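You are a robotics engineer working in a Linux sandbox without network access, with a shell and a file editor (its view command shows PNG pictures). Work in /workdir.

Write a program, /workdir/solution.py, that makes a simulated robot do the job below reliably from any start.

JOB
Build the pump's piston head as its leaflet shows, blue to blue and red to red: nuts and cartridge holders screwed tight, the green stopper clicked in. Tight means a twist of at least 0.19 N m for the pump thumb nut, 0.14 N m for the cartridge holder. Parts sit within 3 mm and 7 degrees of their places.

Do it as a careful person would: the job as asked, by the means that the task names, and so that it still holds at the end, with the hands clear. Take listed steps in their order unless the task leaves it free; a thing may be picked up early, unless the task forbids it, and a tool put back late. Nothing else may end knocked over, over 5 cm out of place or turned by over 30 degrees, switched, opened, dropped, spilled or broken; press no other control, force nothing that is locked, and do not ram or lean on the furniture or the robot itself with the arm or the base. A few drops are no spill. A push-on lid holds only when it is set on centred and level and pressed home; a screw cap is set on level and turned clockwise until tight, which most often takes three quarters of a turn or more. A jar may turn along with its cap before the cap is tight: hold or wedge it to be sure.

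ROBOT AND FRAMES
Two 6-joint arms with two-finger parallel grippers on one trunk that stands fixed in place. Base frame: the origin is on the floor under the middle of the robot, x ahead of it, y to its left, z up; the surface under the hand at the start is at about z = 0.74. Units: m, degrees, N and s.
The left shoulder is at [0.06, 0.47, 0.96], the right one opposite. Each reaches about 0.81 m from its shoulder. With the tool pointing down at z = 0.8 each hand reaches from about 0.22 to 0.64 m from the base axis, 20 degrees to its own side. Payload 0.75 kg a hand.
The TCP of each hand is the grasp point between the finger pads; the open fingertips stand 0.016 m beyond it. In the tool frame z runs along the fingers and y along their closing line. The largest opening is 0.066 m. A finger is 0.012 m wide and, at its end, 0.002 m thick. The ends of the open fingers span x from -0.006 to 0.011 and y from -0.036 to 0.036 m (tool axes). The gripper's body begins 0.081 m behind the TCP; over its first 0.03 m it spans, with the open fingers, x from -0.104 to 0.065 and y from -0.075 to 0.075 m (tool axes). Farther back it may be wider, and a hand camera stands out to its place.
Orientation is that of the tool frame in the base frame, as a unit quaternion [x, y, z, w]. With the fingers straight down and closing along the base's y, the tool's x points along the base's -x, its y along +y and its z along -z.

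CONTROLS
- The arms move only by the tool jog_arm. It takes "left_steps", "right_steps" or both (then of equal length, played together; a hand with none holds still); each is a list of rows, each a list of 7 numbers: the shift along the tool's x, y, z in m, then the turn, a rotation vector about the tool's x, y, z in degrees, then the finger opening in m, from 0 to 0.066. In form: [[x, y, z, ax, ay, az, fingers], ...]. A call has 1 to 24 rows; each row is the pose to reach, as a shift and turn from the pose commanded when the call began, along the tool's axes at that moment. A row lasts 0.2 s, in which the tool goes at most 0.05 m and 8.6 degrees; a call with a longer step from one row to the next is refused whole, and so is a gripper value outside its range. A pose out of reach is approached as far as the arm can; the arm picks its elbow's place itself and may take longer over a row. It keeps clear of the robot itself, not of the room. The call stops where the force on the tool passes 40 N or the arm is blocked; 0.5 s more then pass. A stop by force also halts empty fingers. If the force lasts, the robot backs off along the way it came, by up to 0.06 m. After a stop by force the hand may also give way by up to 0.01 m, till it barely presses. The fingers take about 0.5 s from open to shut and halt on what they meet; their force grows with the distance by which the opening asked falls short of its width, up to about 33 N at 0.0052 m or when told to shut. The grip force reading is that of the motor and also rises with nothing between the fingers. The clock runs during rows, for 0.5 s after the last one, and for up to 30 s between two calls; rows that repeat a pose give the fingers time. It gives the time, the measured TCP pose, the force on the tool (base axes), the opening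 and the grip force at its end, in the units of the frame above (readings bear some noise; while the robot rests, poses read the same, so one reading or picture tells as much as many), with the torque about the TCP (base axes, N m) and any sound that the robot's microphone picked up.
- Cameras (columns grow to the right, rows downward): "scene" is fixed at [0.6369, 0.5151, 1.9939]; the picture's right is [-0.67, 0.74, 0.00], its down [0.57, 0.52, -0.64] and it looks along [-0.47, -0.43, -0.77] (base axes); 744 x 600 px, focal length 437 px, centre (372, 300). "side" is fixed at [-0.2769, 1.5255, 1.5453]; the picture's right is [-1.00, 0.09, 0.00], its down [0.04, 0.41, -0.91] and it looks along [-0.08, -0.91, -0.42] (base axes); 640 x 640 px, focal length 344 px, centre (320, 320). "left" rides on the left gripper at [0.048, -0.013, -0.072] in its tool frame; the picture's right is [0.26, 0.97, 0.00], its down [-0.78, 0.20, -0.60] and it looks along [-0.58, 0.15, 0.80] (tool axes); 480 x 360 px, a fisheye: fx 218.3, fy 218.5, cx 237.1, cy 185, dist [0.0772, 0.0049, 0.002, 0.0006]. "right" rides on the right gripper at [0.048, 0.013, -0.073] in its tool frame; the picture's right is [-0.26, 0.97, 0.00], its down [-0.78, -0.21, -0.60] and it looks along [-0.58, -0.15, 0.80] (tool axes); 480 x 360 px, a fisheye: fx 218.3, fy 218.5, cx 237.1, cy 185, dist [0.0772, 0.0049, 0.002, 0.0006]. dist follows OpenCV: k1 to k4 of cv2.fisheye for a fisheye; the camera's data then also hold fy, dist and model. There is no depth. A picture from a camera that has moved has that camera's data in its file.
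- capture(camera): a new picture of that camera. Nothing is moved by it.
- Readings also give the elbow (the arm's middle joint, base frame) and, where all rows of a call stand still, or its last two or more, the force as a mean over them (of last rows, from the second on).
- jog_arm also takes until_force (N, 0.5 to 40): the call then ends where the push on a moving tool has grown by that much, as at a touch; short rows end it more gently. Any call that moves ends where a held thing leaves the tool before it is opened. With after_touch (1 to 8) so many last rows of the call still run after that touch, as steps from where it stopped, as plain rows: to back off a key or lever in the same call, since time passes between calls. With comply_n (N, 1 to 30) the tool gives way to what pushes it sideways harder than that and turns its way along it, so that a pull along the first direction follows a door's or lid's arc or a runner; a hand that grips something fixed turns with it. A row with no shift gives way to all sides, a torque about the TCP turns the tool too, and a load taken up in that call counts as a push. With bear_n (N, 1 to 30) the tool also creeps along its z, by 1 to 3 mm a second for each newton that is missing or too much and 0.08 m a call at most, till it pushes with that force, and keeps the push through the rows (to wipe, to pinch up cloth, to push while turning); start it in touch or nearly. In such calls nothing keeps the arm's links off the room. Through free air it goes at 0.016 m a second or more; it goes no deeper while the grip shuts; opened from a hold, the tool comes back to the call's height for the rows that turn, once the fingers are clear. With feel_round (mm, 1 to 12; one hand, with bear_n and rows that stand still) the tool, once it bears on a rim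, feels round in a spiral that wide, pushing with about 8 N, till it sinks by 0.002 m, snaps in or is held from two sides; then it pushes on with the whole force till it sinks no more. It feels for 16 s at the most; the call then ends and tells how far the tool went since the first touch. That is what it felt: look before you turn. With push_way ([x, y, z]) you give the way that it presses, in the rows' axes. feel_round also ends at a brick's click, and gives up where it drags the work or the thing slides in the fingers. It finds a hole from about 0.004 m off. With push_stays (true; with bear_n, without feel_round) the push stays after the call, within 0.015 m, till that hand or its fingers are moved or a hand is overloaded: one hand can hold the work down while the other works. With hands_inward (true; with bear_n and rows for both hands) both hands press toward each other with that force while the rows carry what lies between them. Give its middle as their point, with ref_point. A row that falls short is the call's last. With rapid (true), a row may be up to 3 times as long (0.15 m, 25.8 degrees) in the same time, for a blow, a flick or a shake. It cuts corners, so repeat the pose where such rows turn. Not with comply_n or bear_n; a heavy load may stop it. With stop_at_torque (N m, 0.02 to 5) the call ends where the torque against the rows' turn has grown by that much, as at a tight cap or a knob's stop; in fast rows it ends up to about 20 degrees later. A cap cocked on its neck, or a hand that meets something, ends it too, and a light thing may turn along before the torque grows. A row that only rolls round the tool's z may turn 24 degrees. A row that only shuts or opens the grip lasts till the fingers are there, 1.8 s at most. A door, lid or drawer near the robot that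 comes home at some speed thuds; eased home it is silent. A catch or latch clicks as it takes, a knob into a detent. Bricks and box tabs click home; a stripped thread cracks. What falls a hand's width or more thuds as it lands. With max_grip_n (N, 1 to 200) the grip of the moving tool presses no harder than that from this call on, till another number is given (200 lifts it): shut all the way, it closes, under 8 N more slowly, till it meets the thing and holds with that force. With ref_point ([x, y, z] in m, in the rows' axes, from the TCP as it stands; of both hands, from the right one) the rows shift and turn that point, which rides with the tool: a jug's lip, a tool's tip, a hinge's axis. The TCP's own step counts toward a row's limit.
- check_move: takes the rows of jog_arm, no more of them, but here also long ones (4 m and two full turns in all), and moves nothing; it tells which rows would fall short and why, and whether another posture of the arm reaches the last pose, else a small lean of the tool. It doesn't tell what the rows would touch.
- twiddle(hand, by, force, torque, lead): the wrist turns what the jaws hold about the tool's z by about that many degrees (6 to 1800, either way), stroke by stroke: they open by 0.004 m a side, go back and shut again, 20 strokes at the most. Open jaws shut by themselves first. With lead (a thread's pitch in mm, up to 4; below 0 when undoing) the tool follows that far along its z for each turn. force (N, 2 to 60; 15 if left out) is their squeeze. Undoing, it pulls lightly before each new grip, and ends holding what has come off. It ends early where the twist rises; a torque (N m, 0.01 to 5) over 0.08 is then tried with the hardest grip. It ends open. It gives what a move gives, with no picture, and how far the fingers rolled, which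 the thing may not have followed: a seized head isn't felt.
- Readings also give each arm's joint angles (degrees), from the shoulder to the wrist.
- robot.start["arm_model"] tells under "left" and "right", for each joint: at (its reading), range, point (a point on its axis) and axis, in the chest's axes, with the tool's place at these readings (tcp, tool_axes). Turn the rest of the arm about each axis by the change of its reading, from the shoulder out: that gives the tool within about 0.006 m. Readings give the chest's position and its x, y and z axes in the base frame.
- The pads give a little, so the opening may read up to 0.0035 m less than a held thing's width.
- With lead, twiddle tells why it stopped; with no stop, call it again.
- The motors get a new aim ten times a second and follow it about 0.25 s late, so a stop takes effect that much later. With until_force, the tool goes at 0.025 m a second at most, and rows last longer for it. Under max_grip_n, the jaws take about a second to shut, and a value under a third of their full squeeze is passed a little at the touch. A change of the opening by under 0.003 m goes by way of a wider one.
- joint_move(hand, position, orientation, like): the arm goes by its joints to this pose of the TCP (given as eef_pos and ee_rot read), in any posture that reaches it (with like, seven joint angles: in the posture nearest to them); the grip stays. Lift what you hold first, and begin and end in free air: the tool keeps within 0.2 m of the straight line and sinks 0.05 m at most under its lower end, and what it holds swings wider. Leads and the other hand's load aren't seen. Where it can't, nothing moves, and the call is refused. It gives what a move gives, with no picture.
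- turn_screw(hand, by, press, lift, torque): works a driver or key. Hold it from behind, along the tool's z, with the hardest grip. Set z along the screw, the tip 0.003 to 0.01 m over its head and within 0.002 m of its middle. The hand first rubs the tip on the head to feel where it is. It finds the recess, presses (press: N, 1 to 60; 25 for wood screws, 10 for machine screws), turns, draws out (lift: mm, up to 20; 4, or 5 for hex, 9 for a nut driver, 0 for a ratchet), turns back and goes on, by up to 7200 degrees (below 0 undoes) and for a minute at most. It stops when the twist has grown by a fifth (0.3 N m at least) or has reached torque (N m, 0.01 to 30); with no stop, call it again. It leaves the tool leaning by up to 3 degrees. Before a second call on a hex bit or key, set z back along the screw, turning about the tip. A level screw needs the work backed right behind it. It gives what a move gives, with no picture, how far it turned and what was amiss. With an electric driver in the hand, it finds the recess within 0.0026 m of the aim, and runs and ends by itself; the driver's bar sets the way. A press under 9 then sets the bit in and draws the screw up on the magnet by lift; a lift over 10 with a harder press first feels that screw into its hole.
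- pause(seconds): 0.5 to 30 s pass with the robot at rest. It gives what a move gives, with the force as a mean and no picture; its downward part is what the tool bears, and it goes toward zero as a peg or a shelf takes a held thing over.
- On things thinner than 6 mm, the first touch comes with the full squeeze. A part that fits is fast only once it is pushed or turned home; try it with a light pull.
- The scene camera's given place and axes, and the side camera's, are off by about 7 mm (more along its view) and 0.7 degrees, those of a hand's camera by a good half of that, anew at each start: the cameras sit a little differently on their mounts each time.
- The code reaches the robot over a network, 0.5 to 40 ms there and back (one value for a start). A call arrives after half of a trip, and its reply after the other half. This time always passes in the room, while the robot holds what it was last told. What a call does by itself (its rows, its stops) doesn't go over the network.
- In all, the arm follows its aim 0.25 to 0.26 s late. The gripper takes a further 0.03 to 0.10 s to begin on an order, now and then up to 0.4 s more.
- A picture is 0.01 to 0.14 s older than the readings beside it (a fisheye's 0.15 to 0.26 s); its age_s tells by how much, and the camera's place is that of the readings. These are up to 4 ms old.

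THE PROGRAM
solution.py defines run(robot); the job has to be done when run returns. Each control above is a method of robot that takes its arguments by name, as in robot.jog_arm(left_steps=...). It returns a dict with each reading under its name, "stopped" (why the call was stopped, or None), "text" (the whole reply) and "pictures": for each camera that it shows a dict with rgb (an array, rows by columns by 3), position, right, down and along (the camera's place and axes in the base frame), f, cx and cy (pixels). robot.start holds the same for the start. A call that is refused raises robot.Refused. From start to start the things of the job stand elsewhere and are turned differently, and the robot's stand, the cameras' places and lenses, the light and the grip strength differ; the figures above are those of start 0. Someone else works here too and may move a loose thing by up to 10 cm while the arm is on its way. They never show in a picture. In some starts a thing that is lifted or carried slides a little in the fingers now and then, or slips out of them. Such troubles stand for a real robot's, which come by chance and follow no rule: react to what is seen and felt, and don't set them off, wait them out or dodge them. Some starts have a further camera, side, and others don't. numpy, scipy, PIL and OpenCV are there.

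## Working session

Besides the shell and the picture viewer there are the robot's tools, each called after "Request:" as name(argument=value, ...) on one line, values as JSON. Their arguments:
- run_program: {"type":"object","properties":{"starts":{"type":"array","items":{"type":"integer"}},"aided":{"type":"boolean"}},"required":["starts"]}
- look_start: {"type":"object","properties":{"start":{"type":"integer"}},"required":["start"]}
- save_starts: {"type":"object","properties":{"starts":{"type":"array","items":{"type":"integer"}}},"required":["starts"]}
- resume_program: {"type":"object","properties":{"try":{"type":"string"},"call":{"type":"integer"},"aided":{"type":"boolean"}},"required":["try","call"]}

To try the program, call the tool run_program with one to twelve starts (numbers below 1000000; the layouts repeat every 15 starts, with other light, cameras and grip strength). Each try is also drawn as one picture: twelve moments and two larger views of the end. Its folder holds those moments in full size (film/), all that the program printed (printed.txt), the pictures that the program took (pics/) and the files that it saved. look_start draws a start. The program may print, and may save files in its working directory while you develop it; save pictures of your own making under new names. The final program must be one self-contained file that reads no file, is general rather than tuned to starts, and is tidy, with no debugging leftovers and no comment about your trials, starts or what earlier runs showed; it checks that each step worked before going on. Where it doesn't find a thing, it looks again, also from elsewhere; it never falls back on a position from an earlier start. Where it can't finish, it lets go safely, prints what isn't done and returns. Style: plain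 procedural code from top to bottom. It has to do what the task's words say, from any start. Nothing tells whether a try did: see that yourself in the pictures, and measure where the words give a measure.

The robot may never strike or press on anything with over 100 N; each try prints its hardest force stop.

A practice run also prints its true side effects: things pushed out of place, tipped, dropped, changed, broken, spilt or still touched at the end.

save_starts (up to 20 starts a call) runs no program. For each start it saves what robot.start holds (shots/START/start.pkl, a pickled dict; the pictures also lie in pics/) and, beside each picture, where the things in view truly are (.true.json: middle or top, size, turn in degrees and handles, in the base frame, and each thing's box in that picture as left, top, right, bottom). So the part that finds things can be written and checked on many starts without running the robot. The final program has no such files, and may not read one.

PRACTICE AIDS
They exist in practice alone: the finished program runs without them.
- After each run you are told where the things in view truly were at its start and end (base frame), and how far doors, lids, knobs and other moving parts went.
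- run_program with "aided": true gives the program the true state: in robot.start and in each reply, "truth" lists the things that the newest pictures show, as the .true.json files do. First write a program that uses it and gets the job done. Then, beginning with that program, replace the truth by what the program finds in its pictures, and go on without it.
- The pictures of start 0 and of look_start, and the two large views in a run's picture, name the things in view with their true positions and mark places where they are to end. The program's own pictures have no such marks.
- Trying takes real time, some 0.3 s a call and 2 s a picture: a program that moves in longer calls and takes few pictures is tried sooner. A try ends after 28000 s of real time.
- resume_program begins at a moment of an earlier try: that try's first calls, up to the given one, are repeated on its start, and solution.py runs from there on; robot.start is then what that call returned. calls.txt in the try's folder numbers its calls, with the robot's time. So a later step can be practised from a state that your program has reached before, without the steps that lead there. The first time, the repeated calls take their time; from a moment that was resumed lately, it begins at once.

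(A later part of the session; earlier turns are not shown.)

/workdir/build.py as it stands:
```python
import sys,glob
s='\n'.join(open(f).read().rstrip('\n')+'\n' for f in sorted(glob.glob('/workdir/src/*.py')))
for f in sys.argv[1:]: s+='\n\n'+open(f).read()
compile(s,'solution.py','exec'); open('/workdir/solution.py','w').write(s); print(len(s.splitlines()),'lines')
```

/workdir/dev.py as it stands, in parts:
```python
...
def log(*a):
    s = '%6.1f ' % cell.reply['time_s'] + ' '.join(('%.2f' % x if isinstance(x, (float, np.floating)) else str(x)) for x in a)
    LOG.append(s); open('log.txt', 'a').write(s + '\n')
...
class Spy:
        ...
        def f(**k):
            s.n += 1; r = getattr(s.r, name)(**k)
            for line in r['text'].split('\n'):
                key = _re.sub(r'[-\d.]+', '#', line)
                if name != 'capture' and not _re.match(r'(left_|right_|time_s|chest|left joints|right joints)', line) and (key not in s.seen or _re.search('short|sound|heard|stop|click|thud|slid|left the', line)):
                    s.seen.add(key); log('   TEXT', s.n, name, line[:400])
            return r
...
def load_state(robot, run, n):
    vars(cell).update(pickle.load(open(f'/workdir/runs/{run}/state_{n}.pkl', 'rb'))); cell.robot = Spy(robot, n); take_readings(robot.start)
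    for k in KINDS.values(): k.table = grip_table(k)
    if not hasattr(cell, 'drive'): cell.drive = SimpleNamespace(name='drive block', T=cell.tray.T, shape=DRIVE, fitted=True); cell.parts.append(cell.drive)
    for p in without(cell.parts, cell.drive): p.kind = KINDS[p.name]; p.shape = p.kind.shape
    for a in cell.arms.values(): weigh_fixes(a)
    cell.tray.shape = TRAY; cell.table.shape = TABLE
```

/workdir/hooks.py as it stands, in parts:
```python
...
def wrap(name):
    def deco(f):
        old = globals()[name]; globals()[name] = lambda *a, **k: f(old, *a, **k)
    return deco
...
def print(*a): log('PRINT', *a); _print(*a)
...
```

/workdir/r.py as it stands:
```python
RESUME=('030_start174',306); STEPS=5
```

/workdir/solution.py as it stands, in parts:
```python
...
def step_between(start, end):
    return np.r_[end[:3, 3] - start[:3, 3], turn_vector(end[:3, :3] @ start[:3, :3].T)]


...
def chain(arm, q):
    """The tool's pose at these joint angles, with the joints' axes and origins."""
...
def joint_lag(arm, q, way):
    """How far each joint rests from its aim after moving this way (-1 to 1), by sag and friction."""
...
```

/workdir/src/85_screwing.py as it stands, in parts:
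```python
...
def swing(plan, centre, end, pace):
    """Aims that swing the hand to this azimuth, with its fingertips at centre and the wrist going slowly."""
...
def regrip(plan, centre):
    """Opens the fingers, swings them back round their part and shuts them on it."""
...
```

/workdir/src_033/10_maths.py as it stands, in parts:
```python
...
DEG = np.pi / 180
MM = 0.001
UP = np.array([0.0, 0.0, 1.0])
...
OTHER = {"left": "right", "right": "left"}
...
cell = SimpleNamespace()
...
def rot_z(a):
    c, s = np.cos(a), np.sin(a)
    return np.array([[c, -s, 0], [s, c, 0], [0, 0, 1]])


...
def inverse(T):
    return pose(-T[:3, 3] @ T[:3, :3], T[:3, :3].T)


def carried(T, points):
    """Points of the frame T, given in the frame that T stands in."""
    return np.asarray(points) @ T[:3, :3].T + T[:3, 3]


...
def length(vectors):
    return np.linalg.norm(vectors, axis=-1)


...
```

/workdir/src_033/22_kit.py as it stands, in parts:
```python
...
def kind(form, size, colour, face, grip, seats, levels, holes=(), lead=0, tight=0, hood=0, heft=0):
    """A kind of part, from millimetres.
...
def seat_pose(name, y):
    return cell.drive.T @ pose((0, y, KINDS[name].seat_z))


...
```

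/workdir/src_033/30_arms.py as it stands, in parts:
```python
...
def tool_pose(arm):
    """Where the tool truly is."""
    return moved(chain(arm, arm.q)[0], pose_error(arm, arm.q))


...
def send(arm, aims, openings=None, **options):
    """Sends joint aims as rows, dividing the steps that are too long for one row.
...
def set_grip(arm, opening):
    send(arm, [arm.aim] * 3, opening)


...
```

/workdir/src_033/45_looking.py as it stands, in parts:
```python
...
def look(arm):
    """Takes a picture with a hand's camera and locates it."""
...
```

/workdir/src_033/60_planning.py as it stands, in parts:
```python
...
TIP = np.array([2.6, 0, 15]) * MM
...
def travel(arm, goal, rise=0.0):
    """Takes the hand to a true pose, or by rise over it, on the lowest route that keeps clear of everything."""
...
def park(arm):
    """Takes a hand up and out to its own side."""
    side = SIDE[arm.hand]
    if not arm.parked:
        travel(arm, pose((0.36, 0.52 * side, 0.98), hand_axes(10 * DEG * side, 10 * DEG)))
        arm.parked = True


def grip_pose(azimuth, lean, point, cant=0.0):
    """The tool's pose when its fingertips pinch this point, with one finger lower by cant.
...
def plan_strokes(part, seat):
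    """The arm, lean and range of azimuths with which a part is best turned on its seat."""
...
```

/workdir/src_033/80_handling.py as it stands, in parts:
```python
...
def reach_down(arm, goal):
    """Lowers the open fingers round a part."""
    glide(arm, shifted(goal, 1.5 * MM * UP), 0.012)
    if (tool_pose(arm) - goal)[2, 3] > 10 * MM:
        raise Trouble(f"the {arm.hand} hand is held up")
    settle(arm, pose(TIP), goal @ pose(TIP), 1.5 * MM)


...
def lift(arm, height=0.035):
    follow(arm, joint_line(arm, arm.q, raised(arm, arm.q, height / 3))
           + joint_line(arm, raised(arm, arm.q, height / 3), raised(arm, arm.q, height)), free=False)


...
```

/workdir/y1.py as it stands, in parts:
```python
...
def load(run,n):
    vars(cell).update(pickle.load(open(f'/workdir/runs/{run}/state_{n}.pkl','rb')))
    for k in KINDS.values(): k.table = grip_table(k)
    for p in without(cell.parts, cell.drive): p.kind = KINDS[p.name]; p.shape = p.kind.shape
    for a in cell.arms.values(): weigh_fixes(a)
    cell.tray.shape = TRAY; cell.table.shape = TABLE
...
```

```bash
cd /workdir && cat src/60_planning.py | head -240
```

```text
# ---------------------------------------------------------------- planning

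# The middle of the fingertips' edge, where a part is pinched, in the tool's frame.
TIP = np.array([2.6, 0, 15]) * MM
REGRIP_COST = 6


def hand_balls(opening):
    """Balls (x, y, z, radius) that fill the gripper, in the tool's frame."""
    balls = [(53, -12, -86, 15), (53, 12, -86, 15), (-85, 0, -110, 30), (-50, 0, -108, 28)]
    balls += [(0, 0, z, 42) for z in (-135, -170, -205)]
    balls += [(x, y, -98, 19) for x in (-15, 15) for y in (-60, -40, -20, 0, 20, 40, 60)]
    levels = (-82, -51, -38, 16)
    for z in (14.8, 12.5, 9.5, 6, 1.5, -4, -11, -19, -28, -38, -50, -62, -74):
        back, front = np.interp(z, levels, (-20, -26, -22, -2)), np.interp(z, levels, (19, 27, 19, 7.5))
        inner, outer = np.interp(z, levels, (6, 6, 5.5, 0)), np.interp(z, levels, (26.5, 26.5, 26, 2))
        half = (outer - inner) / 2
        balls += [(x, side * (opening / 2 / MM + inner + half), z, 1.1 * half)
                  for x in np.linspace(back + half, front - half, 4) for side in (-1, 1)]
    return np.array(balls) * MM


def part_balls(kind):
    """Balls that cover a part, in its own frame."""
    radius = min(kind.radius, 0.02)
    ends = max(kind.long / 2 - radius, 0)
    return np.array([(x, y, z, 1.2 * radius) for x in {radius - kind.radius, kind.radius - radius}
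                     for y in np.unique(np.linspace(-ends, ends, 7))
                     for z in np.linspace(0, kind.height, 3 + int(kind.height / radius))[1:-1]])


def placed_balls(poses, balls):
    """Balls of a frame, for each of its poses."""
    centres = balls[:, :3] @ np.swapaxes(poses[..., :3, :3], -1, -2) + poses[..., None, :3, 3]
    return np.concatenate([centres, np.broadcast_to(balls[:, 3:], (*centres.shape[:-1], 1))], -1)


def gaps(balls, bodies, far=0.03):
    """Each ball's distance from the nearest body, up to far."""
    flat = balls.reshape(-1, 4)
    gap = np.full(len(flat), far)
    for body in bodies:
        boxes, cones = body.shape.boxes, body.shape.cones
        radii = cones[:, 4:].max(1)
        centres = np.vstack([boxes[:, :3], np.c_[cones[:, :2], cones[:, 2:4].mean(1)]])
        halves = np.vstack([boxes[:, 3:], np.c_[radii, radii, (cones[:, 3] - cones[:, 2]) / 2]])
        local = within(body.T, flat[:, :3])
        near = np.flatnonzero(((local + flat[:, 3:] + far > (centres - halves).min(0))
                               & (local - flat[:, 3:] - far < (centres + halves).max(0))).all(1))
        for index, (centre, half) in enumerate(zip(centres, halves)):
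            offset = np.abs(local[near] - centre)
            beyond = offset - half if index < len(boxes) else np.c_[length(offset[:, :2]), offset[:, 2]] - half[1:]
            distance = length(np.maximum(beyond, 0)) + np.minimum(beyond.max(1), 0)
            gap[near] = np.minimum(gap[near], distance - flat[near, 3])
    return gap.reshape(balls.shape[:-1])


def obstacles(*ignored):
    return [TRUNK, cell.table, cell.tray, cell.leaflet] + without(cell.parts, *ignored)


def hand_axes(azimuth, lean):
    """Tool axes with the fingers pointing down, leaning towards azimuth and closing level."""
    return rot_z(azimuth) @ rot_y(np.pi - lean)


def joint_line(arm, start, end):
    """Postures from start to end, close enough for a row each."""
    poses = [chain(arm, start + share * (end - start))[0] for share in np.linspace(0, 1, 7)]
    steps = np.array([step_between(a, b) for a, b in zip(poses, poses[1:])])
    count = 1 + int(6 * max(length(steps[:, :3]).max() / 0.04, length(steps[:, 3:]).max() / (7.5 * DEG)))
    return [start + (end - start) * (i + 1) / count for i in range(count)]


def raised(arm, q, rise):
    """The posture with the tool higher by rise, drawn in where the arm would not reach."""
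    T = shifted(chain(arm, q)[0], rise * UP)
    wrist = T[:3, 3] - HAND * T[:3, 2] - arm.shoulder
    excess = max(length(wrist[:2]) - np.sqrt(max(0.59 ** 2 - wrist[2] ** 2, 0.04)), 0)
    return np.clip(posture(arm, shifted(T, -excess * unit(wrist * (1, 1, 0)))), JOINT_LOW, JOINT_HIGH)


def route_gaps(arm, route):
    """The room round the hand and its load at and between the postures of a route."""
    balls = hand_balls(max(arm.opening, arm.asked))
    if arm.load:
        balls = np.vstack([balls, placed_balls(arm.hold, part_balls(arm.load.kind))])
    fine = [a + share * (b - a) for a, b in zip(route, route[1:]) for share in (0, 1 / 3, 2 / 3)] + route[-1:]
    poses = np.array([chain(arm, q)[0] for q in fine])
    return gaps(placed_balls(poses, balls), obstacles(arm.load)).min(1)


def travel(arm, goal, rise=0.0):
    """Takes the hand to a true pose, or by rise over it, on the lowest route that keeps clear of everything."""
    start, end = arm.q, motor_angles(arm, goal)
    if rise:
        end = raised(arm, end, rise)
    levels = [chain(arm, q)[0][2, 3] for q in (start, end)]
    best, least = None, np.inf
    for top in (0, max(levels), *(max(levels) + np.array([0.03, 0.06, 0.1, 0.14, 0.19]))):
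        corners = [start] + [raised(arm, q, top - z) for q, z in zip((start, end), levels) if top > z + 0.005] + [end]
        route = [start] + [q for a, b in zip(corners, corners[1:]) for q in joint_line(arm, a, b)]
        room = route_gaps(arm, route)
        steps = np.arange(len(room)) * 1.5 * MM
        wanted = np.minimum(np.minimum(room[0] + steps, room[-1] + steps[::-1]) - 3 * MM, 0.022)
        lack = (wanted - room).max()
        if lack < least - MM:
            best, least = route, lack
        if lack <= 0:
            break
    if least > 0.02 or leeway(end) < -4 * DEG:
        raise Trouble(f"the {arm.hand} arm has no free way")
    follow(arm, best[1:-1] + [0.7 * best[-1] + 0.3 * best[-2], best[-1]])
    arm.parked = False
    if not arm.aim_known:
        restate(arm, end)


def park(arm):
    """Takes a hand up and out to its own side."""
    side = SIDE[arm.hand]
    if not arm.parked:
        travel(arm, pose((0.36, 0.52 * side, 0.98), hand_axes(10 * DEG * side, 10 * DEG)))
        arm.parked = True


def grip_pose(azimuth, lean, point, cant=0.0):
    """The tool's pose when its fingertips pinch this point, with one finger lower by cant.

    Leaning fingertips pinch nearer their lower corner, so that a round part is not squeezed out ahead of them.
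    """
    axes = hand_axes(azimuth, lean) @ rot_x(cant)
    return pose(point - axes @ TIP + rot_z(azimuth) @ (3.5 * np.sin(lean), 0, 2 * abs(np.sin(lean))) * MM, axes)


def grip_table(kind):
    """All grips in a part's frame, by lean and azimuth."""
    leans = (np.arange(-45, 66, 5) if kind.long else np.arange(-60, 91, 5)) * DEG
    azimuths, cants = ((-90, 90), range(-20, 21, 4)) if kind.long else (range(-180, 180, 10), [0])
    return np.array([[grip_pose(azimuth * DEG, lean, kind.grip_height * UP, cant * DEG)
                      for azimuth in azimuths for cant in cants] for lean in leans])


def stance_costs(arm, tools, opening, rise, part, lenient=False):
    """How awkward each tool pose is for handling a part; infinite where it, or one higher by rise, can't be taken."""
    costs = np.full(tools.shape[:-2], np.inf)
    q = posture(arm, tools)
    if leeway(q).max() < -5 * DEG:
        return costs
    typical = q.reshape(-1, 6)[np.argmin(np.abs(q[..., 3]) + np.abs(q[..., 5]) - 5 * leeway(q))]
    # The arm's error counts as a shift of the wrist and as offsets of its three joints.
    shift, offsets = np.linalg.solve(np.c_[np.eye(6, 3), jacobian(arm, typical)[:, 3:]],
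                                     pose_error(arm, typical)).reshape(2, 3)
    q, higher = (posture(arm, pose(up * UP - shift) @ tools) - np.r_[0, 0, 0, offsets] for up in (0, rise))
    spare = np.minimum(leeway(q), leeway(higher))
    usable = spare > -4 * DEG * lenient
    balls = hand_balls(opening)
    room = np.minimum(gaps(placed_balls(tools[usable], balls), obstacles(part)),
                      gaps(placed_balls(tools[usable], hand_balls(part.kind.grip_width)), [cell.tray]))
    room /= 1 + length(balls[:, :3] - TIP) / 0.07
    crowding = np.exp(-np.maximum(room, -2 * MM) / (1.3 * MM)) @ np.minimum(0.4 + balls[:, 3] / (2 * MM), 5)
    stretch = (2.5 if part.kind.long else 0.7) * np.exp((outreach(q[usable])[1] - 0.58) / 0.02)
    costs[usable] = (np.where(room.min(1, initial=1) > -1.5 * MM * lenient, crowding, np.inf) + stretch
                     + 2 * np.exp(-spare[usable] / (4 * DEG)) + 0.3 * q[usable, 3] ** 2 + 0.15 * q[usable, 5] ** 2)
    return costs


def grip_costs(arm, part, T, rise, slack):
    """The cost of each grip in the table, with the part at T and the jaws wider than it by slack."""
    table = part.kind.table
    leaning = 2 * (1 + table[..., 2, 2]) + 3 * np.maximum(table[..., 2, 0], 0) + 14 * np.sqrt(np.abs(table[..., 2, 1]))
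    return leaning + stance_costs(arm, T @ table, min(part.kind.grip_width + slack, WIDEST), rise, part)


def resting_places(part):
    """Poses on the tray's floor where a part can be put down with room around it."""
    kind = part.kind
    turns = [rot_z(yaw * DEG) for yaw in range(0, 360, 30)]
    attitudes = [pose(axes=turn) for turn in (turns if kind.long else turns[:1])]
    if tilt(part.T) > 60 * DEG:
        attitudes += [pose(kind.radius * UP, turn @ rot_x(np.pi / 2)) @ pose(-kind.height / 2 * UP) for turn in turns]
    places = []
    for attitude, y in itertools.product(attitudes, (-0.26, -0.13, 0, 0.13)):
        spots = floor_points(plan_grid((-0.18, y), (0.06, y + 0.13), 0.012)).reshape(-1, 3)
        poses = np.array([shifted(attitude, spot) for spot in spots])
        balls = placed_balls(poses, part_balls(kind))
        local = within(cell.tray.T, balls[..., :3])[..., :2]
        rim = np.minimum(local - TRAY_LOW, TRAY_HIGH - local).min(-1) - balls[..., 3] - 5 * MM
        fixtures = SimpleNamespace(T=cell.tray.T, shape=FIXTURES)
        room = np.minimum(gaps(balls, [fixtures] + without(cell.parts, part), 0.06), 2 * rim).min(1)
        if room.max() > 6 * MM:
            places.append(poses[room.argmax()])
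    return places


def carrying_costs(part, poses, rise, slack):
    """Costs by pose, arm and grip. A round part may be turned at will, so only its best azimuth counts."""
    costs = np.array([[grip_costs(arm, part, T, rise, slack) for arm in cell.arms.values()] for T in poses])
    return costs if part.kind.long else costs.min(-1, keepdims=True)


def plan_carry(part, seats):
    """The arm and grip for the next carry of a part: to one of the seats, or to a resting place on its way.

    A resting place lets the other arm take over, or the same arm with a better grip.
    Grips like one that has already been tried are shunned.
    """
    taking = np.array([grip_costs(arm, part, part.T, 0.035, 0.014) for arm in cell.arms.values()])
    for tried in cell.tried:
        taking += 3 * np.exp(-(((part.T @ part.kind.table - tried) / (1, 0.6, 1, 0.03)) ** 2).sum((-1, -2)))
    rise = part.kind.hood + part.kind.entry - part.kind.release + 0.02
    targets, leaving = list(seats), carrying_costs(part, seats, rise, 0.008)
    rests = resting_places(part) if (taking + leaving).min() > taking.min() + leaving.min() + REGRIP_COST else []
    if rests:
        resting = carrying_costs(part, rests, 0.035, 0.014)
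        onward = leaving
        for _ in range(3):
            remaining = (resting + onward.min(0)).min((1, 2, 3), keepdims=True)
            onward = np.concatenate([leaving, resting + REGRIP_COST + remaining])
        targets, leaving = targets + rests, onward
    total = taking + leaving
    target, arm, *grip = np.unravel_index(total.argmin(), total.shape)
    return SimpleNamespace(cost=total.min(), part=part, arm=cell.arms[HANDS[arm]], grip=part.kind.table[tuple(grip)],
                           target=targets[target], direct=target < len(seats))


def heading_costs(arm, target, rise):
    """The target pose, turned in all ways about the held part's axis, and how awkward each is for arm and camera."""
    part = arm.load
    turns = [0] if part.kind.long else np.arange(0, 360, 5) * DEG
    targets = np.array([target @ pose(axes=rot_z(turn)) for turn in turns])
    tools = targets @ inverse(arm.hold)
    costs = stance_costs(arm, tools, arm.opening + 0.008, rise, part, lenient=True)
    foot = carried(target, [rot_z(turn) @ (9 * MM, 0, 9 * MM) for turn in turns])
    for index in np.flatnonzero(costs < costs.min() + 6):
        costs[index] += 6 * hidden((tools[index] @ arm.mount)[:3, 3], foot, without(cell.parts, part)).mean()
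    return targets, costs
```

```bash
cd /workdir && cat src/80_handling.py
```

```text
# ---------------------------------------------------------------- handling parts

# Offsets with which a part feels for its guide: away from the camera, which it judges worst, and sideways.
FEELING = np.array([(0, 0), (0, 0), (-1.3, 0), (1.3, 0), (-0.5, 1.2), (-0.5, -1.2), (-2.6, 0), (2.6, 0)]) * MM


def see_part(arm, part):
    """Looks at a part that is not held and fits it anew. Raises Trouble if it isn't there or close by."""
    view, fits = look(arm), []
    rise, lean = (0.3, 0.3) if tilt(part.T) < 3 * DEG else (2, 3)
    for far, reaches, belief in ((2.5, (8, 3, 3), 1), (7, (26, 8, 3, 3), 0.85)):
        doubt = (spread((far, far, rise), (lean, lean, far if part.kind.long else lean))
                 + spread_at(view.spread, part.T[:3, 3] - view.C[:3, 3]))
        fit = fit_part([view], part.name, part.T, doubt, [cell.tray] + without(cell.parts, part), reaches)
        fits.append((belief * fit.quality, fit))
    quality, seen = max(fits, key=lambda each: each[0])
    if quality < 0.35:
        raise Trouble(f"the {part.name} is not where it was expected")
    part.T = seen.T


def gripping(arm):
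    """Tells whether the fingers are shut on something as wide as their part; a canted block reads wider."""
    return -5 * MM < arm.opening - arm.width < (9 if holds_block(arm) else 2.5) * MM


def check_grip(arm):
    if not gripping(arm):
        raise Trouble(f"the {arm.hand} hand doesn't hold the {arm.load.name}")


def clicked():
    return any("snap" in sound or "click" in sound for sound in cell.sounds)


def over_drive(arm):
    return length((tool_pose(arm) @ arm.hold - cell.drive.T)[:2, 3]) < 0.07


def play(arm, shifts, turns):
    """The spread of a part in the fingers. A block is gripped so wide that it turns only about their closing line."""
    return spread(shifts, np.multiply(turns, (0.2, 1, 0.2) if holds_block(arm) else 1))


def look_at_load(arm):
    """A view of the held part. A block hides the studs from its own hand, so over them the other hand looks at it."""
    other = cell.arms[OTHER[arm.hand]]
    if holds_block(arm) and over_drive(arm):
        goal = viewpoint(other, carried(cell.drive.T, (-0.15, 0.11 * SIDE[other.hand], 0)), 0.2)
        if other.parked and goal is not None:
            other.asked = WIDEST
            travel(other, goal)
    return look(arm if other.parked else other)


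def see_hold(arm):
    """Looks how the held part sits in the fingers. It counts as slid only if that fits the picture much better."""
    check_grip(arm)
    part, view = arm.load, look_at_load(arm)
    if view.arm is arm:
        tool = view.C @ inverse(arm.mount)
    else:
        tool, arm.hold_spread = tool_pose(arm), arm.hold_spread + spread(0.7, 0.1)
    prior, fits = tool @ arm.hold, []
    for slid, reaches, belief in ((0, (4, 3, 3), 1), (2.2, (10, 3, 3), 0.9), (5, (20, 8, 3, 3), 0.8)):
        doubt = respread(tool[:3, :3], arm.hold_spread + slid ** 2 * play(arm, (1, 0.15, 1), (0.8, 2.4, 0.3)))
        doubt = spread_at(doubt, prior[:3, 3] - carried(tool, TIP))
        fit = fit_part([view], part.name, prior, doubt, [cell.tray] + without(cell.parts, part), reaches)
        fits.append((belief * fit.quality, fit))
    seen = max(fits, key=lambda each: each[0])[1]
    part.T, arm.hold, arm.hold_spread = seen.T, inverse(tool) @ seen.T, play(arm, (0.5, 0.3, 0.5), (1, 1.5, 0.4))
    return step_between(prior, seen.T)


def reach_down(arm, goal):
    """Lowers the open fingers round a part."""
    glide(arm, shifted(goal, 1.5 * MM * UP), 0.012)
    if (tool_pose(arm) - goal)[2, 3] > 10 * MM:
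        raise Trouble(f"the {arm.hand} hand is held up")
    settle(arm, pose(TIP), goal @ pose(TIP), 1.5 * MM)


def take(plan):
    """Goes to a part, looks at it closely and grips it."""
    arm, part, width = plan.arm, plan.part, plan.part.kind.grip_width
    if np.isinf(plan.cost):
        raise Trouble(f"no hand can get the {part.name} to its place")
    cell.tried.append(part.T @ plan.grip)
    park(cell.arms[OTHER[arm.hand]])
    arm.asked = min(width + 0.024, WIDEST)
    travel(arm, part.T @ plan.grip, 0.035)
    see_part(arm, part)
    arm.asked = min(width + 0.014, WIDEST)
    reach_down(arm, part.T @ plan.grip)
    set_grip(arm, 0)
    arm.load, arm.width, arm.hold = part, width, inverse(tool_pose(arm)) @ part.T
    arm.hold[1, 3] -= carried(arm.hold @ plan.grip, TIP)[1]
    arm.hold_spread = play(arm, (1.2, 0.7, 1), (1.5, 2, 1)) + spread(0, np.array([1, 0, 0.2]) * plan.grip[2, 1] / DEG)
    check_grip(arm)


def lift(arm, height=0.035):
    follow(arm, joint_line(arm, arm.q, raised(arm, arm.q, height / 3))
           + joint_line(arm, raised(arm, arm.q, height / 3), raised(arm, arm.q, height)), free=False)


def held_height(arm, target):
    return (tool_pose(arm) @ arm.hold - target)[2, 3]


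def hover(arm, place):
    """Brings the held part to just over a place, looks at it and centres it. If the arm sags, it is aimed higher."""
    height = 6 * MM
    for _ in range(3):
        glide(arm, shifted(place, height * UP) @ inverse(arm.hold), 0.006)
        if not -6 * MM < held_height(arm, place) < 2.5 * MM:
            break
        height += min(5 * MM - held_height(arm, place), 4 * MM)
    see_hold(arm)
    settle(arm, arm.hold, shifted(place, 3.3 * MM * UP), 0.7 * MM)


def line_up(arm, target, rise, hood=0.0):
    """Brings the held part to just over a place that is higher than target by rise. Gives that place."""
    for _ in range(3):
        targets, costs = heading_costs(arm, target, rise + hood + 0.02)
        if np.isinf(costs.min()):
            raise Trouble(f"the {arm.load.name} sits awkwardly in the fingers")
        entry = shifted(targets[costs.argmin()], rise * UP)
        travel(arm, shifted(entry, (hood + 0.02) * UP) @ inverse(arm.hold))
        if length(see_hold(arm)[3:]) < 4 * DEG:
            break
    for level in sorted({hood, 0.0}, reverse=True):
        hover(arm, shifted(entry, level * UP))
    return entry


def work_in(arm, entry, depth):
    """Lowers the held part along its guide with a light push. Gives how far below entry it got.

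    Where it is held up, it is raised a little, looked at and set down again, farther off each time.
    Once it is in the guide's chamfer, a harder push centres it.
    """
    away = rot_z(heading((entry - tool_pose(arm) @ arm.mount)[:3, 3]))[:, :2]
    reached = 0.0
    for attempt, offset in enumerate(FEELING):
        place, stalls = shifted(entry, away @ offset), 0
        if attempt:
            hover(arm, shifted(place, -reached * UP))
            if tilt(arm.load.T) > 7 * DEG:
                break
        reached = -held_height(arm, entry)
        while stalls < 2 + (reached > 1.8 * MM):
            if reached > 4.5 * MM and not stalls:
                sink(arm, min(depth - reached + 3 * MM, 6 * MM + reached / 3))
            else:
                steer(arm, arm.hold, place, press=(5 + 3 * stalls * (reached > 1.8 * MM)) * MM)
            check_grip(arm)
            before, reached = reached, -held_height(arm, entry)
            if reached > depth - 1.5 * MM or clicked():
                return reached
            stalls = 0 if reached > before + 0.8 * MM else stalls + 1
        if reached > max(depth - (5 if attempt else 2.5) * MM, 5 * MM):
            break
    return reached


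def let_go(arm):
    """Opens the fingers without any push left in the arm, and lifts them off."""
    relax(arm)
    set_grip(arm, max(arm.width, arm.opening) + 0.009)
    if arm.load:
        arm.load.T, arm.load = tool_pose(arm) @ arm.hold, None
    lift(arm, 0.04)


def put_down(arm, place):
    """Sets the held part down on the tray."""
    part = arm.load
    place = line_up(arm, place, 0)
    for _ in range(3):
        steer(arm, arm.hold, place, press=2 * MM)
        if held_height(arm, place) < 0.8 * MM:
            break
    let_go(arm)
    part.T = place
    see_part(arm, part)


def see_seated(arm, part, seat):
    """Looks how a part that was let go stands on its guide."""
    view = look(arm)
    seen = fit_seated([view], part.name, seat, (part.T - seat)[2, 3], [cell.tray] + without(cell.parts, part))
    if seen.match < 0.45:
        raise Trouble(f"the {part.name} is not on its guide")
    part.T, part.fitted = seen.T, True


def perched(part, seat):
    """Tells whether a part rests on the entry of its guide and has not gone in."""
    return (part.T - seat)[2, 3] > part.kind.entry - 1.5 * MM or tilt(part.T) > 6 * DEG


def press_down(arm, seat):
    """Presses the held part harder and harder, until it is on its seat or, if it is the stopper, clicks."""
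    for push in (5, 9, 14, 20):
        if clicked() or (arm.load.name != "stopper" and held_height(arm, seat) < MM):
            return
        sink(arm, push * MM)


def set_in(arm, target):
    """Sets the held part on its guide. Where it finds no way in, it is lifted, looked at and lined up again."""
    part, kind = arm.load, arm.load.kind
    depth, seat = kind.entry - kind.release, shifted(target, -kind.release * UP)
    cell.sounds = []
    for _ in range(3):
        reached = work_in(arm, line_up(arm, target, depth, kind.hood), depth)
        if reached > np.clip(4.5 * MM, depth - 6 * MM, depth - 1.5 * MM) or clicked():
            break
        lift(arm, max(reached + kind.hood, 0) + 0.02)
        see_hold(arm)
    else:
        raise Trouble(f"the {part.name} does not go in")
    if part.name == "stopper":
        press_down(arm, seat)
    let_go(arm)
    see_seated(arm, part, seat)


def push_home(part, seat):
    """Grips a part again and presses it down, if it hangs on its guide or, being the stopper, has not clicked."""
    for _ in range(3):
        if (part.T - seat)[2, 3] < 2.2 * MM and (part.name != "stopper" or clicked()):
            return
        plan = plan_carry(part, [seat])
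        take(plan)
        press_down(plan.arm, seat)
        let_go(plan.arm)
        see_seated(plan.arm, part, seat)
    raise Trouble(f"the {part.name} does not go home")
```

```bash
cd /workdir && cat > gauge3.py <<'E'
def true_yaw(part):
    th = cell.reply['truth']; th = th['things'] if isinstance(th, dict) and 'things' in th else th
    c = carried(part.T, (0, 0, part.kind.height / 2))
    return [t['yaw'] for t in th if part.name in t['name'] and length(np.array(t['centre']) - c) < 0.02][0]
def trial(part, now):
    seat = part.T; plan = plan_strokes(part, seat); arm, kind = plan.arm, part.kind
    home = carried(seat, kind.grip_height * UP); a0, a1 = plan.azimuths[[0, -1]]; mid = (a0 + a1) / 2
    park(cell.arms[OTHER[arm.hand]]); arm.asked, arm.width = kind.grip_width + 0.016, kind.grip_width
    for az in (a1, a0, mid): travel(arm, grip_pose(az, plan.lean, home), 0.025); look(arm)
    reach_down(arm, grip_pose(mid, plan.lean, home)); arm.load, arm.hold = part, inverse(tool_pose(arm)) @ part.T
    y0 = true_yaw(part); at = lambda: now + (y0 - true_yaw(part) + 180) % 360 - 180
    def go(frm, by, pace, up=0, ahead=0, lean=0):
        p = SimpleNamespace(arm=arm, lean=plan.lean + lean * DEG, azimuths=[frm])
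        c = home + up * MM * UP + rot_z(frm - by * DEG / 2)[:, 0] * ahead * MM
        regrip(p, c); f = swing(p, c, frm - by * DEG, pace * DEG)[:23]; send(arm, f + f[-1:], rapid=True)
        T = tool_pose(arm); return (carried(T, TIP) - home) @ rot_z(frm - by * DEG) / MM
    for name, args in VARIANTS:
        try:
            for _ in range(3):
                if at() > 36: go(mid, -(at() - 30), 3)
            s = at(); out = []
            for _ in range(2): o = go(a0 + (a1 - a0) * args[0], *args[1:]); out.append('%+.0f %s' % (at(), o.round(1)))
            log('GAUGE', name, args, 'from', s, *out)
        except Trouble as t: log('GAUGE trouble', name, t); set_grip(arm, 0.04)
    arm.load = None; set_grip(arm, 0.04); lift(arm)
VARIANTS = [('base', (0, 55, 2.5)), ('short', (0, 30, 2.5)), ('up3', (0, 40, 2.5, 3)), ('up5', (0, 40, 2.5, 5)), ('ahead', (0, 40, 2.5, 1, 3)), ('back', (0, 40, 2.5, 1, -2)), ('slower', (0, 26, 1.3, 1)),
            ('mid', (0.35, 40, 2.5, 1)), ('end', (0.65, 40, 2.5, 1)), ('8', (0.3, 50, 8)), ('20', (0.2, 70, 20)), ('lean+10', (0.35, 40, 2.5, 1, 0, 10))]
@wrap('run')
def _(old, robot):
    load_state(robot, *RESUME)
    try:
        for y, now in NUTS:
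            part = min((p for p in cell.parts if p.name == 'thumb nut'), key=lambda p: length((p.T - seat_pose('thumb nut', y * MM))[:3, 3])); trial(part, now)
    except Exception: log(traceback.format_exc())
E
echo "RESUME=('034_start202',402); NUTS=[(-63,45),(63,53)]" > r.py; python3 build.py dev.py hooks.py gauge3.py r.py
```

```text
1989 lines
```

Request:
resume_program(try="034_start202", call=402, aided=true)

```text
start 202: the program ran to its end; ended at 1569 s after 241 calls; force stops 0; side effects: none; picture: runs/035_start202/film.png
truly, at the start (base frame, m): pump piston middle [0.44, 0.3, 0.78], turned -90.0 degrees; guide bush middle [0.335, 0.198, 0.752], turned -161.0 degrees; wash seal middle [0.485, 0.291, 0.75], turned -125.0 degrees; piston seal middle [0.275, -0.125, 0.744], turned 62.0 degrees; pump piston middle [0.44, 0.25, 0.78], turned -90.0 degrees; guide bush middle [0.384, 0.264, 0.752], turned 158.0 degrees; wash seal middle [0.48, 0.16, 0.75], turned 163.0 degrees; piston seal middle [0.326, 0.299, 0.75], turned -83.0 degrees; wash housing middle [0.555, 0.198, 0.761], turned 94.0 degrees; pump head middle [0.512, -0.189, 0.767], turned 113.0 degrees; inlet check cartridge middle [0.384, -0.104, 0.762], turned 170.0 degrees; outlet check cartridge middle [0.281, -0.07, 0.756], turned 121.0 degrees; pump thumb nut middle [0.284, -0.227, 0.751], turned -3.0 degrees; cartridge holder middle [0.313, -0.02, 0.765], turned -113.0 degrees; pump thumb nut middle [0.285, 0.126, 0.75], turned -75.0 degrees; cartridge holder middle [0.366, -0.047, 0.765], turned -21.0 degrees
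truly, at the end (base frame, m): pump piston middle [0.507, -0.024, 0.808], turned -64.0 degrees; pump piston middle [0.507, 0.025, 0.808], turned -123.0 degrees; guide bush middle [0.507, -0.024, 0.806], turned 60.0 degrees; wash housing middle [0.506, 0.0, 0.811], turned 90.0 degrees; pump head middle [0.507, 0.001, 0.847], turned -90.0 degrees; inlet check cartridge middle [0.385, -0.104, 0.762], turned 170.0 degrees; outlet check cartridge middle [0.281, -0.07, 0.756], turned 121.0 degrees; pump thumb nut middle [0.507, -0.062, 0.868], turned 176.0 degrees; cartridge holder middle [0.314, -0.02, 0.765], turned -113.0 degrees; pump thumb nut middle [0.506, 0.064, 0.868], turned 16.0 degrees; cartridge holder middle [0.367, -0.047, 0.765], turned -21.0 degrees; purge stopper middle [0.422, -0.237, 0.776], turned -77.0 degrees; pump drive block middle [0.507, 0.001, 0.809], turned -90.0 degrees; pump kit tray middle [0.456, 0.0, 0.752], turned -90.0 degrees; piston head leaflet middle [0.749, -0.064, 0.873], turned -94.0 degrees
```

```bash
cd /workdir && grep -h "GAUGE\|STROKES\|Error\|line " runs/035_start202/log.txt | cut -c1-200; ls runs/034_start196 | grep "v05"
```

```text
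 873.1 STROKES right 25.00 [110. -20.] lags [-0.09 -0.09  0.06  0.08]
 918.6 GAUGE base (0, 55, 2.5) from 45.00 +45 [ 0.4  0.1 -0.7] +46 [ 0.9  0.4 -0.7]
 945.8 GAUGE short (0, 30, 2.5) from 46.00 +46 [-6.2  0.3 -0.8] +47 [-6.1  0.2 -0.9]
 974.9 GAUGE up3 (0, 40, 2.5, 3) from 47.00 +47 [-7.4 -0.   2.1] +48 [ 1.3 -0.2  2.9]
1004.1 GAUGE up5 (0, 40, 2.5, 5) from 47.00 +48 [-7.4 -0.3  3.5] +48 [-7.2 -0.3  3.4]
1034.1 GAUGE ahead (0, 40, 2.5, 1, 3) from 48.00 +48 [ 3.8 -0.3  1.4] +48 [ 3.1 -0.   1.3]
1063.4 GAUGE back (0, 40, 2.5, 1, -2) from 48.00 +49 [-7.8 -0.4  1.2] +49 [-8.6 -0.9  0.5]
1094.4 GAUGE slower (0, 26, 1.3, 1) from 48.00 +49 [-4.4 -0.6  0.4] +50 [-4.5 -0.7  0.7]
1123.7 GAUGE mid (0.35, 40, 2.5, 1) from 49.00 +49 [-4.5  1.3  1. ] +50 [-4.7  1.5  1.1]
1154.0 GAUGE end (0.65, 40, 2.5, 1) from 49.00 +49 [-6.2  2.   2.4] +50 [0.4 1.5 4.1]
1180.5 GAUGE 8 (0.3, 50, 8) from 49.00 +49 [-3.5  1.1 -0.2] +49 [0.7 1.2 0.7]
1205.3 GAUGE 20 (0.2, 70, 20) from 48.00 +48 [-4.   1.1 -0.8] +49 [-0.6  0.9  0.9]
1235.3 GAUGE lean+10 (0.35, 40, 2.5, 1, 0, 10) from 48.00 +49 [-5.9  1.2 -4.9] +49 [-1.6  1.3  1.9]
1238.6 STROKES left 30.00 [  20. -110.] lags [-0.07  0.15  0.06 -0.15]
1291.7 GAUGE base (0, 55, 2.5) from 51.00 +52 [2.  1.5 2.9] +53 [2.3 1.4 3.2]
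1320.4 GAUGE short (0, 30, 2.5) from 51.00 +52 [2.3 1.2 3.4] +52 [1.1 0.9 3.3]
1351.8 GAUGE up3 (0, 40, 2.5, 3) from 50.00 +51 [1.5 1.  6.6] +51 [1.8 1.2 6.9]
1374.0 GAUGE trouble up5 a move was stopped in row 10 (left hand): the held thing left the tool; the commanded pose is now the measured one
1391.4 GAUGE ahead (0, 40, 2.5, 1, 3) from 31.00 +54 [ 4.2  1.1 -3.8] +55 [ 4.   1.  -3.9]
1422.3 GAUGE back (0, 40, 2.5, 1, -2) from 52.00 +53 [-1.2  0.6 -4. ] +54 [-1.3  0.8 -4.2]
1454.4 GAUGE slower (0, 26, 1.3, 1) from 30.00 +47 [ 2.1  0.9 -3.1] +48 [ 0.1  0.5 -3. ]
1474.0 GAUGE mid (0.35, 40, 2.5, 1) from 30.00 +50 [ 1.2  1.6 -4.5] +51 [ 1.   2.  -4.5]
1499.1 GAUGE end (0.65, 40, 2.5, 1) from 30.00 +52 [ 0.1  1.2 -4. ] +53 [ 0.1  1.2 -4.4]
1525.0 GAUGE 8 (0.3, 50, 8) from 36.00 +52 [ 0.9  1.8 -5.5] +53 [ 1.1  1.8 -5.1]
1546.2 GAUGE 20 (0.2, 70, 20) from 31.00 +46 [-0.3  1.7 -5.4] +46 [ 0.2  2.  -5.4]
1565.8 GAUGE lean+10 (0.35, 40, 2.5, 1, 0, 10) from 31.00 +51 [ 2.3  2.  -3.6] +52 [ 1.6  2.1 -4.1]
v050_hold_nut.jpg
v051_seat_nut.jpg
v052_seat_nut.jpg
v053_seat_nut.jpg
```

```bash
cd /workdir && cat > y3.py <<'E'
import sys, glob, re, numpy as np
np.set_printoptions(precision=1, suppress=True, linewidth=200)
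R = []; A = []
for run in sys.argv[1:]:
  for d in sorted(glob.glob('runs/%s_*' % run)):
    cur = None
    for l in open(d + '/log.txt'):
        if 'STROKES' in l: cur = []; R.append((d[5:], l.split()[2:4], cur))
        m = re.search(r'regrip \[(.*?)\]', l)
        if m: g = np.array(m.group(1).split(), float)
        m = re.search(r'stroke quick.* off \[(.*?)\]', l)
        if m: cur.append(np.r_[g, np.array(m.group(1).split(), float)])
R = [r for r in R if len(r[2]) > 1]
first = np.array([r[2][0] for r in R]); rest = np.array([x for r in R for x in r[2][2:]])
for n, a in (('first', first), ('second', np.array([r[2][1] for r in R])), ('rest', rest)):
    P = (0, 2, 10, 50, 90, 98, 100)
    print(n, len(a), 'grip z', np.percentile(a[:, 2], P), 'rise', np.percentile(a[:, 5] - a[:, 2], P), 'grip xy', np.percentile(np.hypot(a[:, 0], a[:, 1]), P[3:]), 'end xy', np.percentile(np.hypot(a[:, 3], a[:, 4]), P[3:]))
for r in R:
    if r[2][0][5] - r[2][0][2] > 3: print(r[0], r[1], len(r[2]), *r[2][:3])
E
python3 y3.py 028 030 034; python3 - <<'E'
import cv2, numpy as np
a=[cv2.imread('/workdir/runs/034_start196/'+n) for n in ('v052_seat_nut.jpg','v053_seat_nut.jpg')]
cv2.imwrite('/workdir/v/a.png', np.hstack([x[100:600,200:800] for x in a]))
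E
```

```text
first 114 grip z [-1.2 -0.6  0.6  2.3  5.1  7.2 11.2] rise [-2.1 -2.  -1.5 -0.6  0.2  0.9  5.9] grip xy [1.8 2.9 3.8 6.7] end xy [1.8 3.2 4.3 7.5]
second 114 grip z [-1.2 -0.7  0.3  2.3  5.5  7.  11.9] rise [-2.2 -2.  -1.4 -0.6  0.2  1.1  6.4] grip xy [1.7 2.9 4.1 8.7] end xy [ 1.9  3.5  5.  11.3]
rest 1467 grip z [-2.8 -0.7  0.2  2.1  5.   7.1 13.2] rise [-2.5 -1.9 -1.3 -0.5  0.2  1.   1.6] grip xy [1.7 3.  3.8 7.7] end xy [1.9 3.4 4.5 8.7]
034_start196 ['right', '25.00'] 2 [-1.7  2.8 -1.2 -0.9 -0.8  4.7] [-8.5  1.6  0.5 -6.6  9.1  6.9]
```

View /workdir/v/a.png

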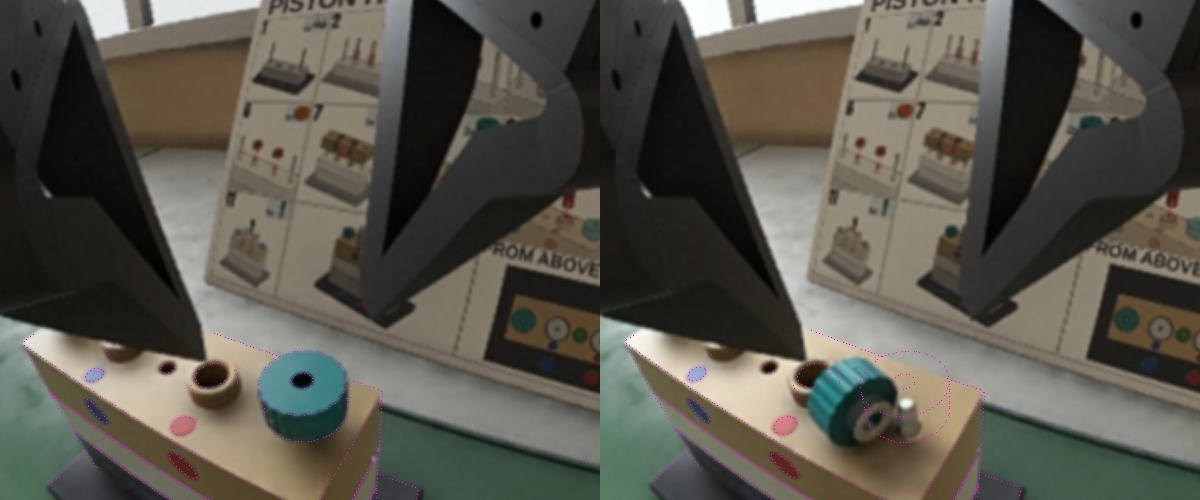

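```bash
cd /workdir && grep -n "TAKE\|glide\|TEXT\|lags" runs/034_start196/log.txt | cut -c1-135 | awk '/TAKE/{r=($0~/right/)} r||/TEXT|lags/' | head -50; sed -n 376,392p runs/034_start196/calls.txt | cut -c1-150; grep -h "regrip" runs/034_start202/log.txt | sed -n 24,30p | cut -c1-170
```

```text
54: 134.3 TAKE guide bush right cost 4.86 direct True from [ 84.56 -86.09   0.01  -0.02   0.  ] lean 30 cant 0 q [ 32.  59.  55.  21.  
56: 145.0    glide [ 1.07 -0.91  1.12  0.16 -0.03  0.24] F [2.5 1.6 2.4] w 38.0
60: 152.8    glide [ 0.46 -0.46  1.1  -0.13 -0.51  0.29] F [2.1 0.6 2.6] w 21.4
123: 248.6 TAKE piston seal right cost 2.79 direct True from [-136.85   80.92   -0.02   -0.      0.01] lean 30 cant 0 q [ 63.  53.  68.
161: 357.8 TAKE pump head right cost 3.25 direct True from [  34.75 -224.47    0.05   -0.03   -0.05] lean 40 cant 0 q [  13.   47.   82
163: 368.4    glide [ 1.65 -1.14 -0.24 -0.22 -0.48 -0.08] F [2.  1.3 2.9] w 66.0
168: 382.6    glide [-0.86 -2.14  0.59 -0.3  -0.24  0.11] F [-1.7 -2.8 -0.6] w 49.7
197: 420.3 STROKES left 30.00 [  20. -110.] lags [-0.17  0.14  0.14  0.26]
250: 592.4    TEXT 347 jog_arm stopped in row 5 (left hand): the torque grew by the amount asked; the commanded pose is now the measure
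255: 599.3    TEXT 349 jog_arm stopped in row 4 (left hand): the torque grew by the amount asked; the commanded pose is now the measure
285: 659.8 STROKES right 25.00 [110. -20.] lags [-0.13 -0.2  -0.02  0.03]
376 656.5 s jog_arm
377 658.7 s jog_arm
378 659.8 s jog_arm
379 659.9 s capture
380 664.8 s jog_arm
381 668.9 s jog_arm
382 668.9 s capture
383 674.4 s jog_arm
384 674.4 s capture
385 678.4 s jog_arm
386 678.4 s capture
387 680.0 s jog_arm
388 681.0 s jog_arm
389 684.5 s jog_arm
390 687.8 s jog_arm
391 696.6 s jog_arm
392 699.9 s jog_arm
 649.5     regrip [-1.01  2.06  2.49] [7.5 4.4 6. ] dq [ 0.09  0.31 -0.93 -0.1   0.77  0.12] q-aim [ 0.33  0.85 -0.05 -0.24  0.39  0.19] way [-1.  1. -1.  1.  1. -1.]
 657.5     regrip [-0.97  1.45  1.76] [-16.2 -10.   -0.5] dq [ 0.01  0.59 -1.32 -0.02  1.17 -0.05] q-aim [ 0.25  1.14 -0.45 -0.16  0.78  0.01] way [-1.  1. -1.  1.  1. -1
 665.8     regrip [-0.78  1.35  1.95] [-16.  -10.9  -0.4] dq [-0.04  0.46 -1.07  0.09  0.96  0.16] q-aim [ 0.2   1.   -0.19 -0.05  0.58  0.23] way [-1.  1. -1.  1.  1. -1
 674.6     regrip [-0.89  1.14  0.94] [-7.8 -5.5  1.7] dq [ 0.   -0.01  0.   -0.01  0.13  0.07] q-aim [ 0.24  0.53  0.88 -0.15 -0.26  0.14] way [-1.  1. -1.  1.  1. -1.]
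 683.4     regrip [-1.05  1.36  1.65] [-15.7  -9.9   0. ] dq [ 0.01  0.42 -0.97 -0.02  0.92  0.16] q-aim [ 0.25  0.97 -0.1  -0.15  0.53  0.22] way [-1.  1. -1.  1.  1. -1
 692.2     regrip [-1.07  1.63  1.64] [-15.5 -10.1   0.6] dq [ 0.03  0.46 -1.04 -0.02  0.93  0.09] q-aim [ 0.27  1.   -0.17 -0.16  0.54  0.16] way [-1.  1. -1.  1.  1. -1
 700.5     regrip [-0.66  0.92  1.47] [-15.1 -10.6   1. ] dq [-0.04  0.44 -0.99 -0.03  0.92  0.12] q-aim [ 0.19  0.99 -0.11 -0.16  0.54  0.18] way [-1.  1. -1.  1.  1. -1
```

```bash
cd /workdir && cat > y4.py <<'E'
import sys, glob, pickle, re, numpy as np
np.set_printoptions(precision=2, suppress=True, linewidth=200)
import solution as S
def rows(d):
    for f in sorted(glob.glob(d + '/state_*.pkl'), key=lambda f: int(re.findall(r'(\d+)\.pkl', f)[0])):
        s = pickle.load(open(f, 'rb')); out = []
        for a in s['arms'].values():
            lag = S.joint_lag(a, a.q, a.way); r = a.q - a.aim - lag
            out.append((a.parked, r / S.DEG, S.step_between(S.chain(a, a.aim + lag)[0], S.chain(a, a.q)[0])[:3] * 1e3, (a.q - a.aim) / S.DEG))
        yield f.split('_')[-1], s['step'], out
if __name__ == '__main__':
    for n, st, out in rows(sys.argv[1]): print(n, st[0], *[x for o in out[1:] for x in o])
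E
python3 y4.py runs/034_start196; sed -n 161,182p runs/034_start196/log.txt | cut -c1-170
```

```text
42.pkl piston False [-0.02 -0.06 -0.28  0.24  0.43 -0.3 ] [-0.69  0.29  2.03] [-0.23  2.83 -0.34  0.02  0.65 -0.05]
65.pkl piston True [ 0.07 -0.23  0.44 -0.32 -0.38  0.37] [-1.1  -0.47 -1.02] [ 0.25  1.21  0.41 -0.1  -0.15  0.12]
82.pkl guide bush True [ 0.08 -0.51  0.4  -0.31 -0.34  0.28] [-1.07 -0.38  0.69] [ 0.26  0.92  0.36 -0.09 -0.12  0.03]
99.pkl guide bush True [ 0.1  -0.64  0.39 -0.3  -0.29  0.37] [-1.22 -0.18  1.41] [ 0.28  0.79  0.35 -0.08 -0.07  0.12]
120.pkl wash seal False [-0.01  0.26 -0.84 -0.36  0.94  0.32] [ 0.2  -0.4   1.18] [-0.01  3.28 -0.2  -0.14  0.79  0.07]
138.pkl wash seal True [-0.31 -0.3   0.12 -0.21 -0.03 -0.1 ] [-0.99 -2.15  0.95] [-0.21  1.17 -0.08  0.01  0.4  -0.45]
157.pkl wash housing True [-0.32 -0.53  0.13 -0.18 -0.02 -0.1 ] [-1.18 -2.1   2.11] [-0.23  0.94 -0.07  0.04  0.42 -0.45]
180.pkl piston seal False [ 0.16  0.21 -0.23 -0.13  0.17  0.39] [-0.49  0.83 -0.64] [ 0.    0.52  0.5  -0.07  0.04  0.19]
240.pkl piston seal True [ 0.11 -0.36  0.6  -0.38 -0.45  0.3 ] [-1.64 -0.34 -1.15] [ 0.28  1.05  0.43 -0.23  0.03  0.05]
259.pkl pump head True [ 0.09 -0.62  0.57 -0.38 -0.43  0.31] [-1.71 -0.44  0.29] [ 0.26  0.79  0.41 -0.24  0.05  0.06]
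286.pkl thumb nut False [ 0.01 -0.17  0.42 -0.2  -0.12 -0.28] [-0.59 -1.1  -1.15] [ 0.01  2.83  1.05 -0.05 -0.27 -0.54]
360.pkl thumb nut True [-0.46 -1.06  0.38 -0.    0.56 -0.28] [-4.57 -1.61  3.18] [-0.38  0.31  0.31  0.17  0.41 -0.64]
 357.8 TAKE pump head right cost 3.25 direct True from [  34.75 -224.47    0.05   -0.03   -0.05] lean 40 cant 0 q [  13.   47.   82.   51.   53. -110.] to [0. 0.]
 366.7   see v38 cam 0.78/368 fits 0.77/0.46 0.77/0.46 moved [ 0.74 -1.13  0.83 -0.06 -0.08  0.14]
 368.4    glide [ 1.65 -1.14 -0.24 -0.22 -0.48 -0.08] F [2.  1.3 2.9] w 66.0
 369.4    steer [ 1.   -1.13  0.25 -0.18 -0.36 -0.07] F [-2.2  1.   2.2] w 66.0
 370.3    steer [ 1.23 -0.04  0.97  0.2  -0.54  0.  ] F [1.6 0.3 2.7] w 66.0
 371.7    gripped 33 N [ 0.79  0.07  0.87  0.22 -0.46  0.08] F [-2.7 -0.4  4.2] w 49.7
 380.9   hold v39 cam 0.85/538 fits 0.69/0.60 0.70/0.61 0.70/0.61 moved [ 0.05  1.07 -0.23  0.21  0.02  0.25] camjump [ 155.08 -110.66  -26.06] at [  0.44  -2.75 147.84  
 382.6    glide [-0.86 -2.14  0.59 -0.3  -0.24  0.11] F [-1.7 -2.8 -0.6] w 49.7
 382.6   hold v40 cam 0.85/464 fits 0.70/0.60 0.70/0.60 0.71/0.60 moved [-0.4   0.08  0.14 -0.1   0.04  0.08] camjump [ 153.19 -110.37  -40.11] at [ -1.16  -2.16 133.74  
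 383.7    steer [-0.52 -0.94  2.28 -0.01 -0.54  0.41] F [2.5 2.4 0.7] w 49.7
 384.7    steer [-0.79 -0.29  1.87  0.2  -0.36  0.26] F [ 2.4  1.5 -0.5] w 49.7
 385.6    steer [ 0.33 -0.34  1.69  0.27 -0.52  0.07] F [-2.8 -1.2 -0.3] w 49.7
 386.6    press [  0.02  -0.02 124.34  -0.21  -0.15] F [-10.3  -6.6  -1.1] w 49.7
 387.5    press [ -0.17  -0.1  122.75  -0.08  -0.08] F [2.4 1.5 0.6] w 49.7
 388.4    press [ -0.4    0.04 120.74  -0.27  -0.02] F [-4.7 -1.1 -1.5] w 49.7
 389.5    sink 8 [ -0.3   -0.1  113.24  -0.7    0.07] F [0.5 0.7 0.5] w 49.7
 390.9    sink 11 [ -0.56   0.01 102.62  -0.75   0.18] F [2.  0.9 0.3] w 49.7
 392.2    sink 14 [-0.23  0.03 89.43 -0.82 -0.04] F [4.  3.8 0.5] w 49.7
 393.5    sink 12 [ 0.2   0.12 80.69 -0.81 -0.02] F [2.6 1.3 1.6] w 49.7
 393.5   WORKED pump head calls 7 reached 46.31 of 47.00 q [ 37.  51.  56.  41.  53. -73.]
 397.5   SEATED pump head v41 cam 0.73/145 fits 0.72/0.59 0.70/0.58 [ 0.28 -0.64  1.11  0.1  -0.25 -0.14]
 397.5 STATE 286
```

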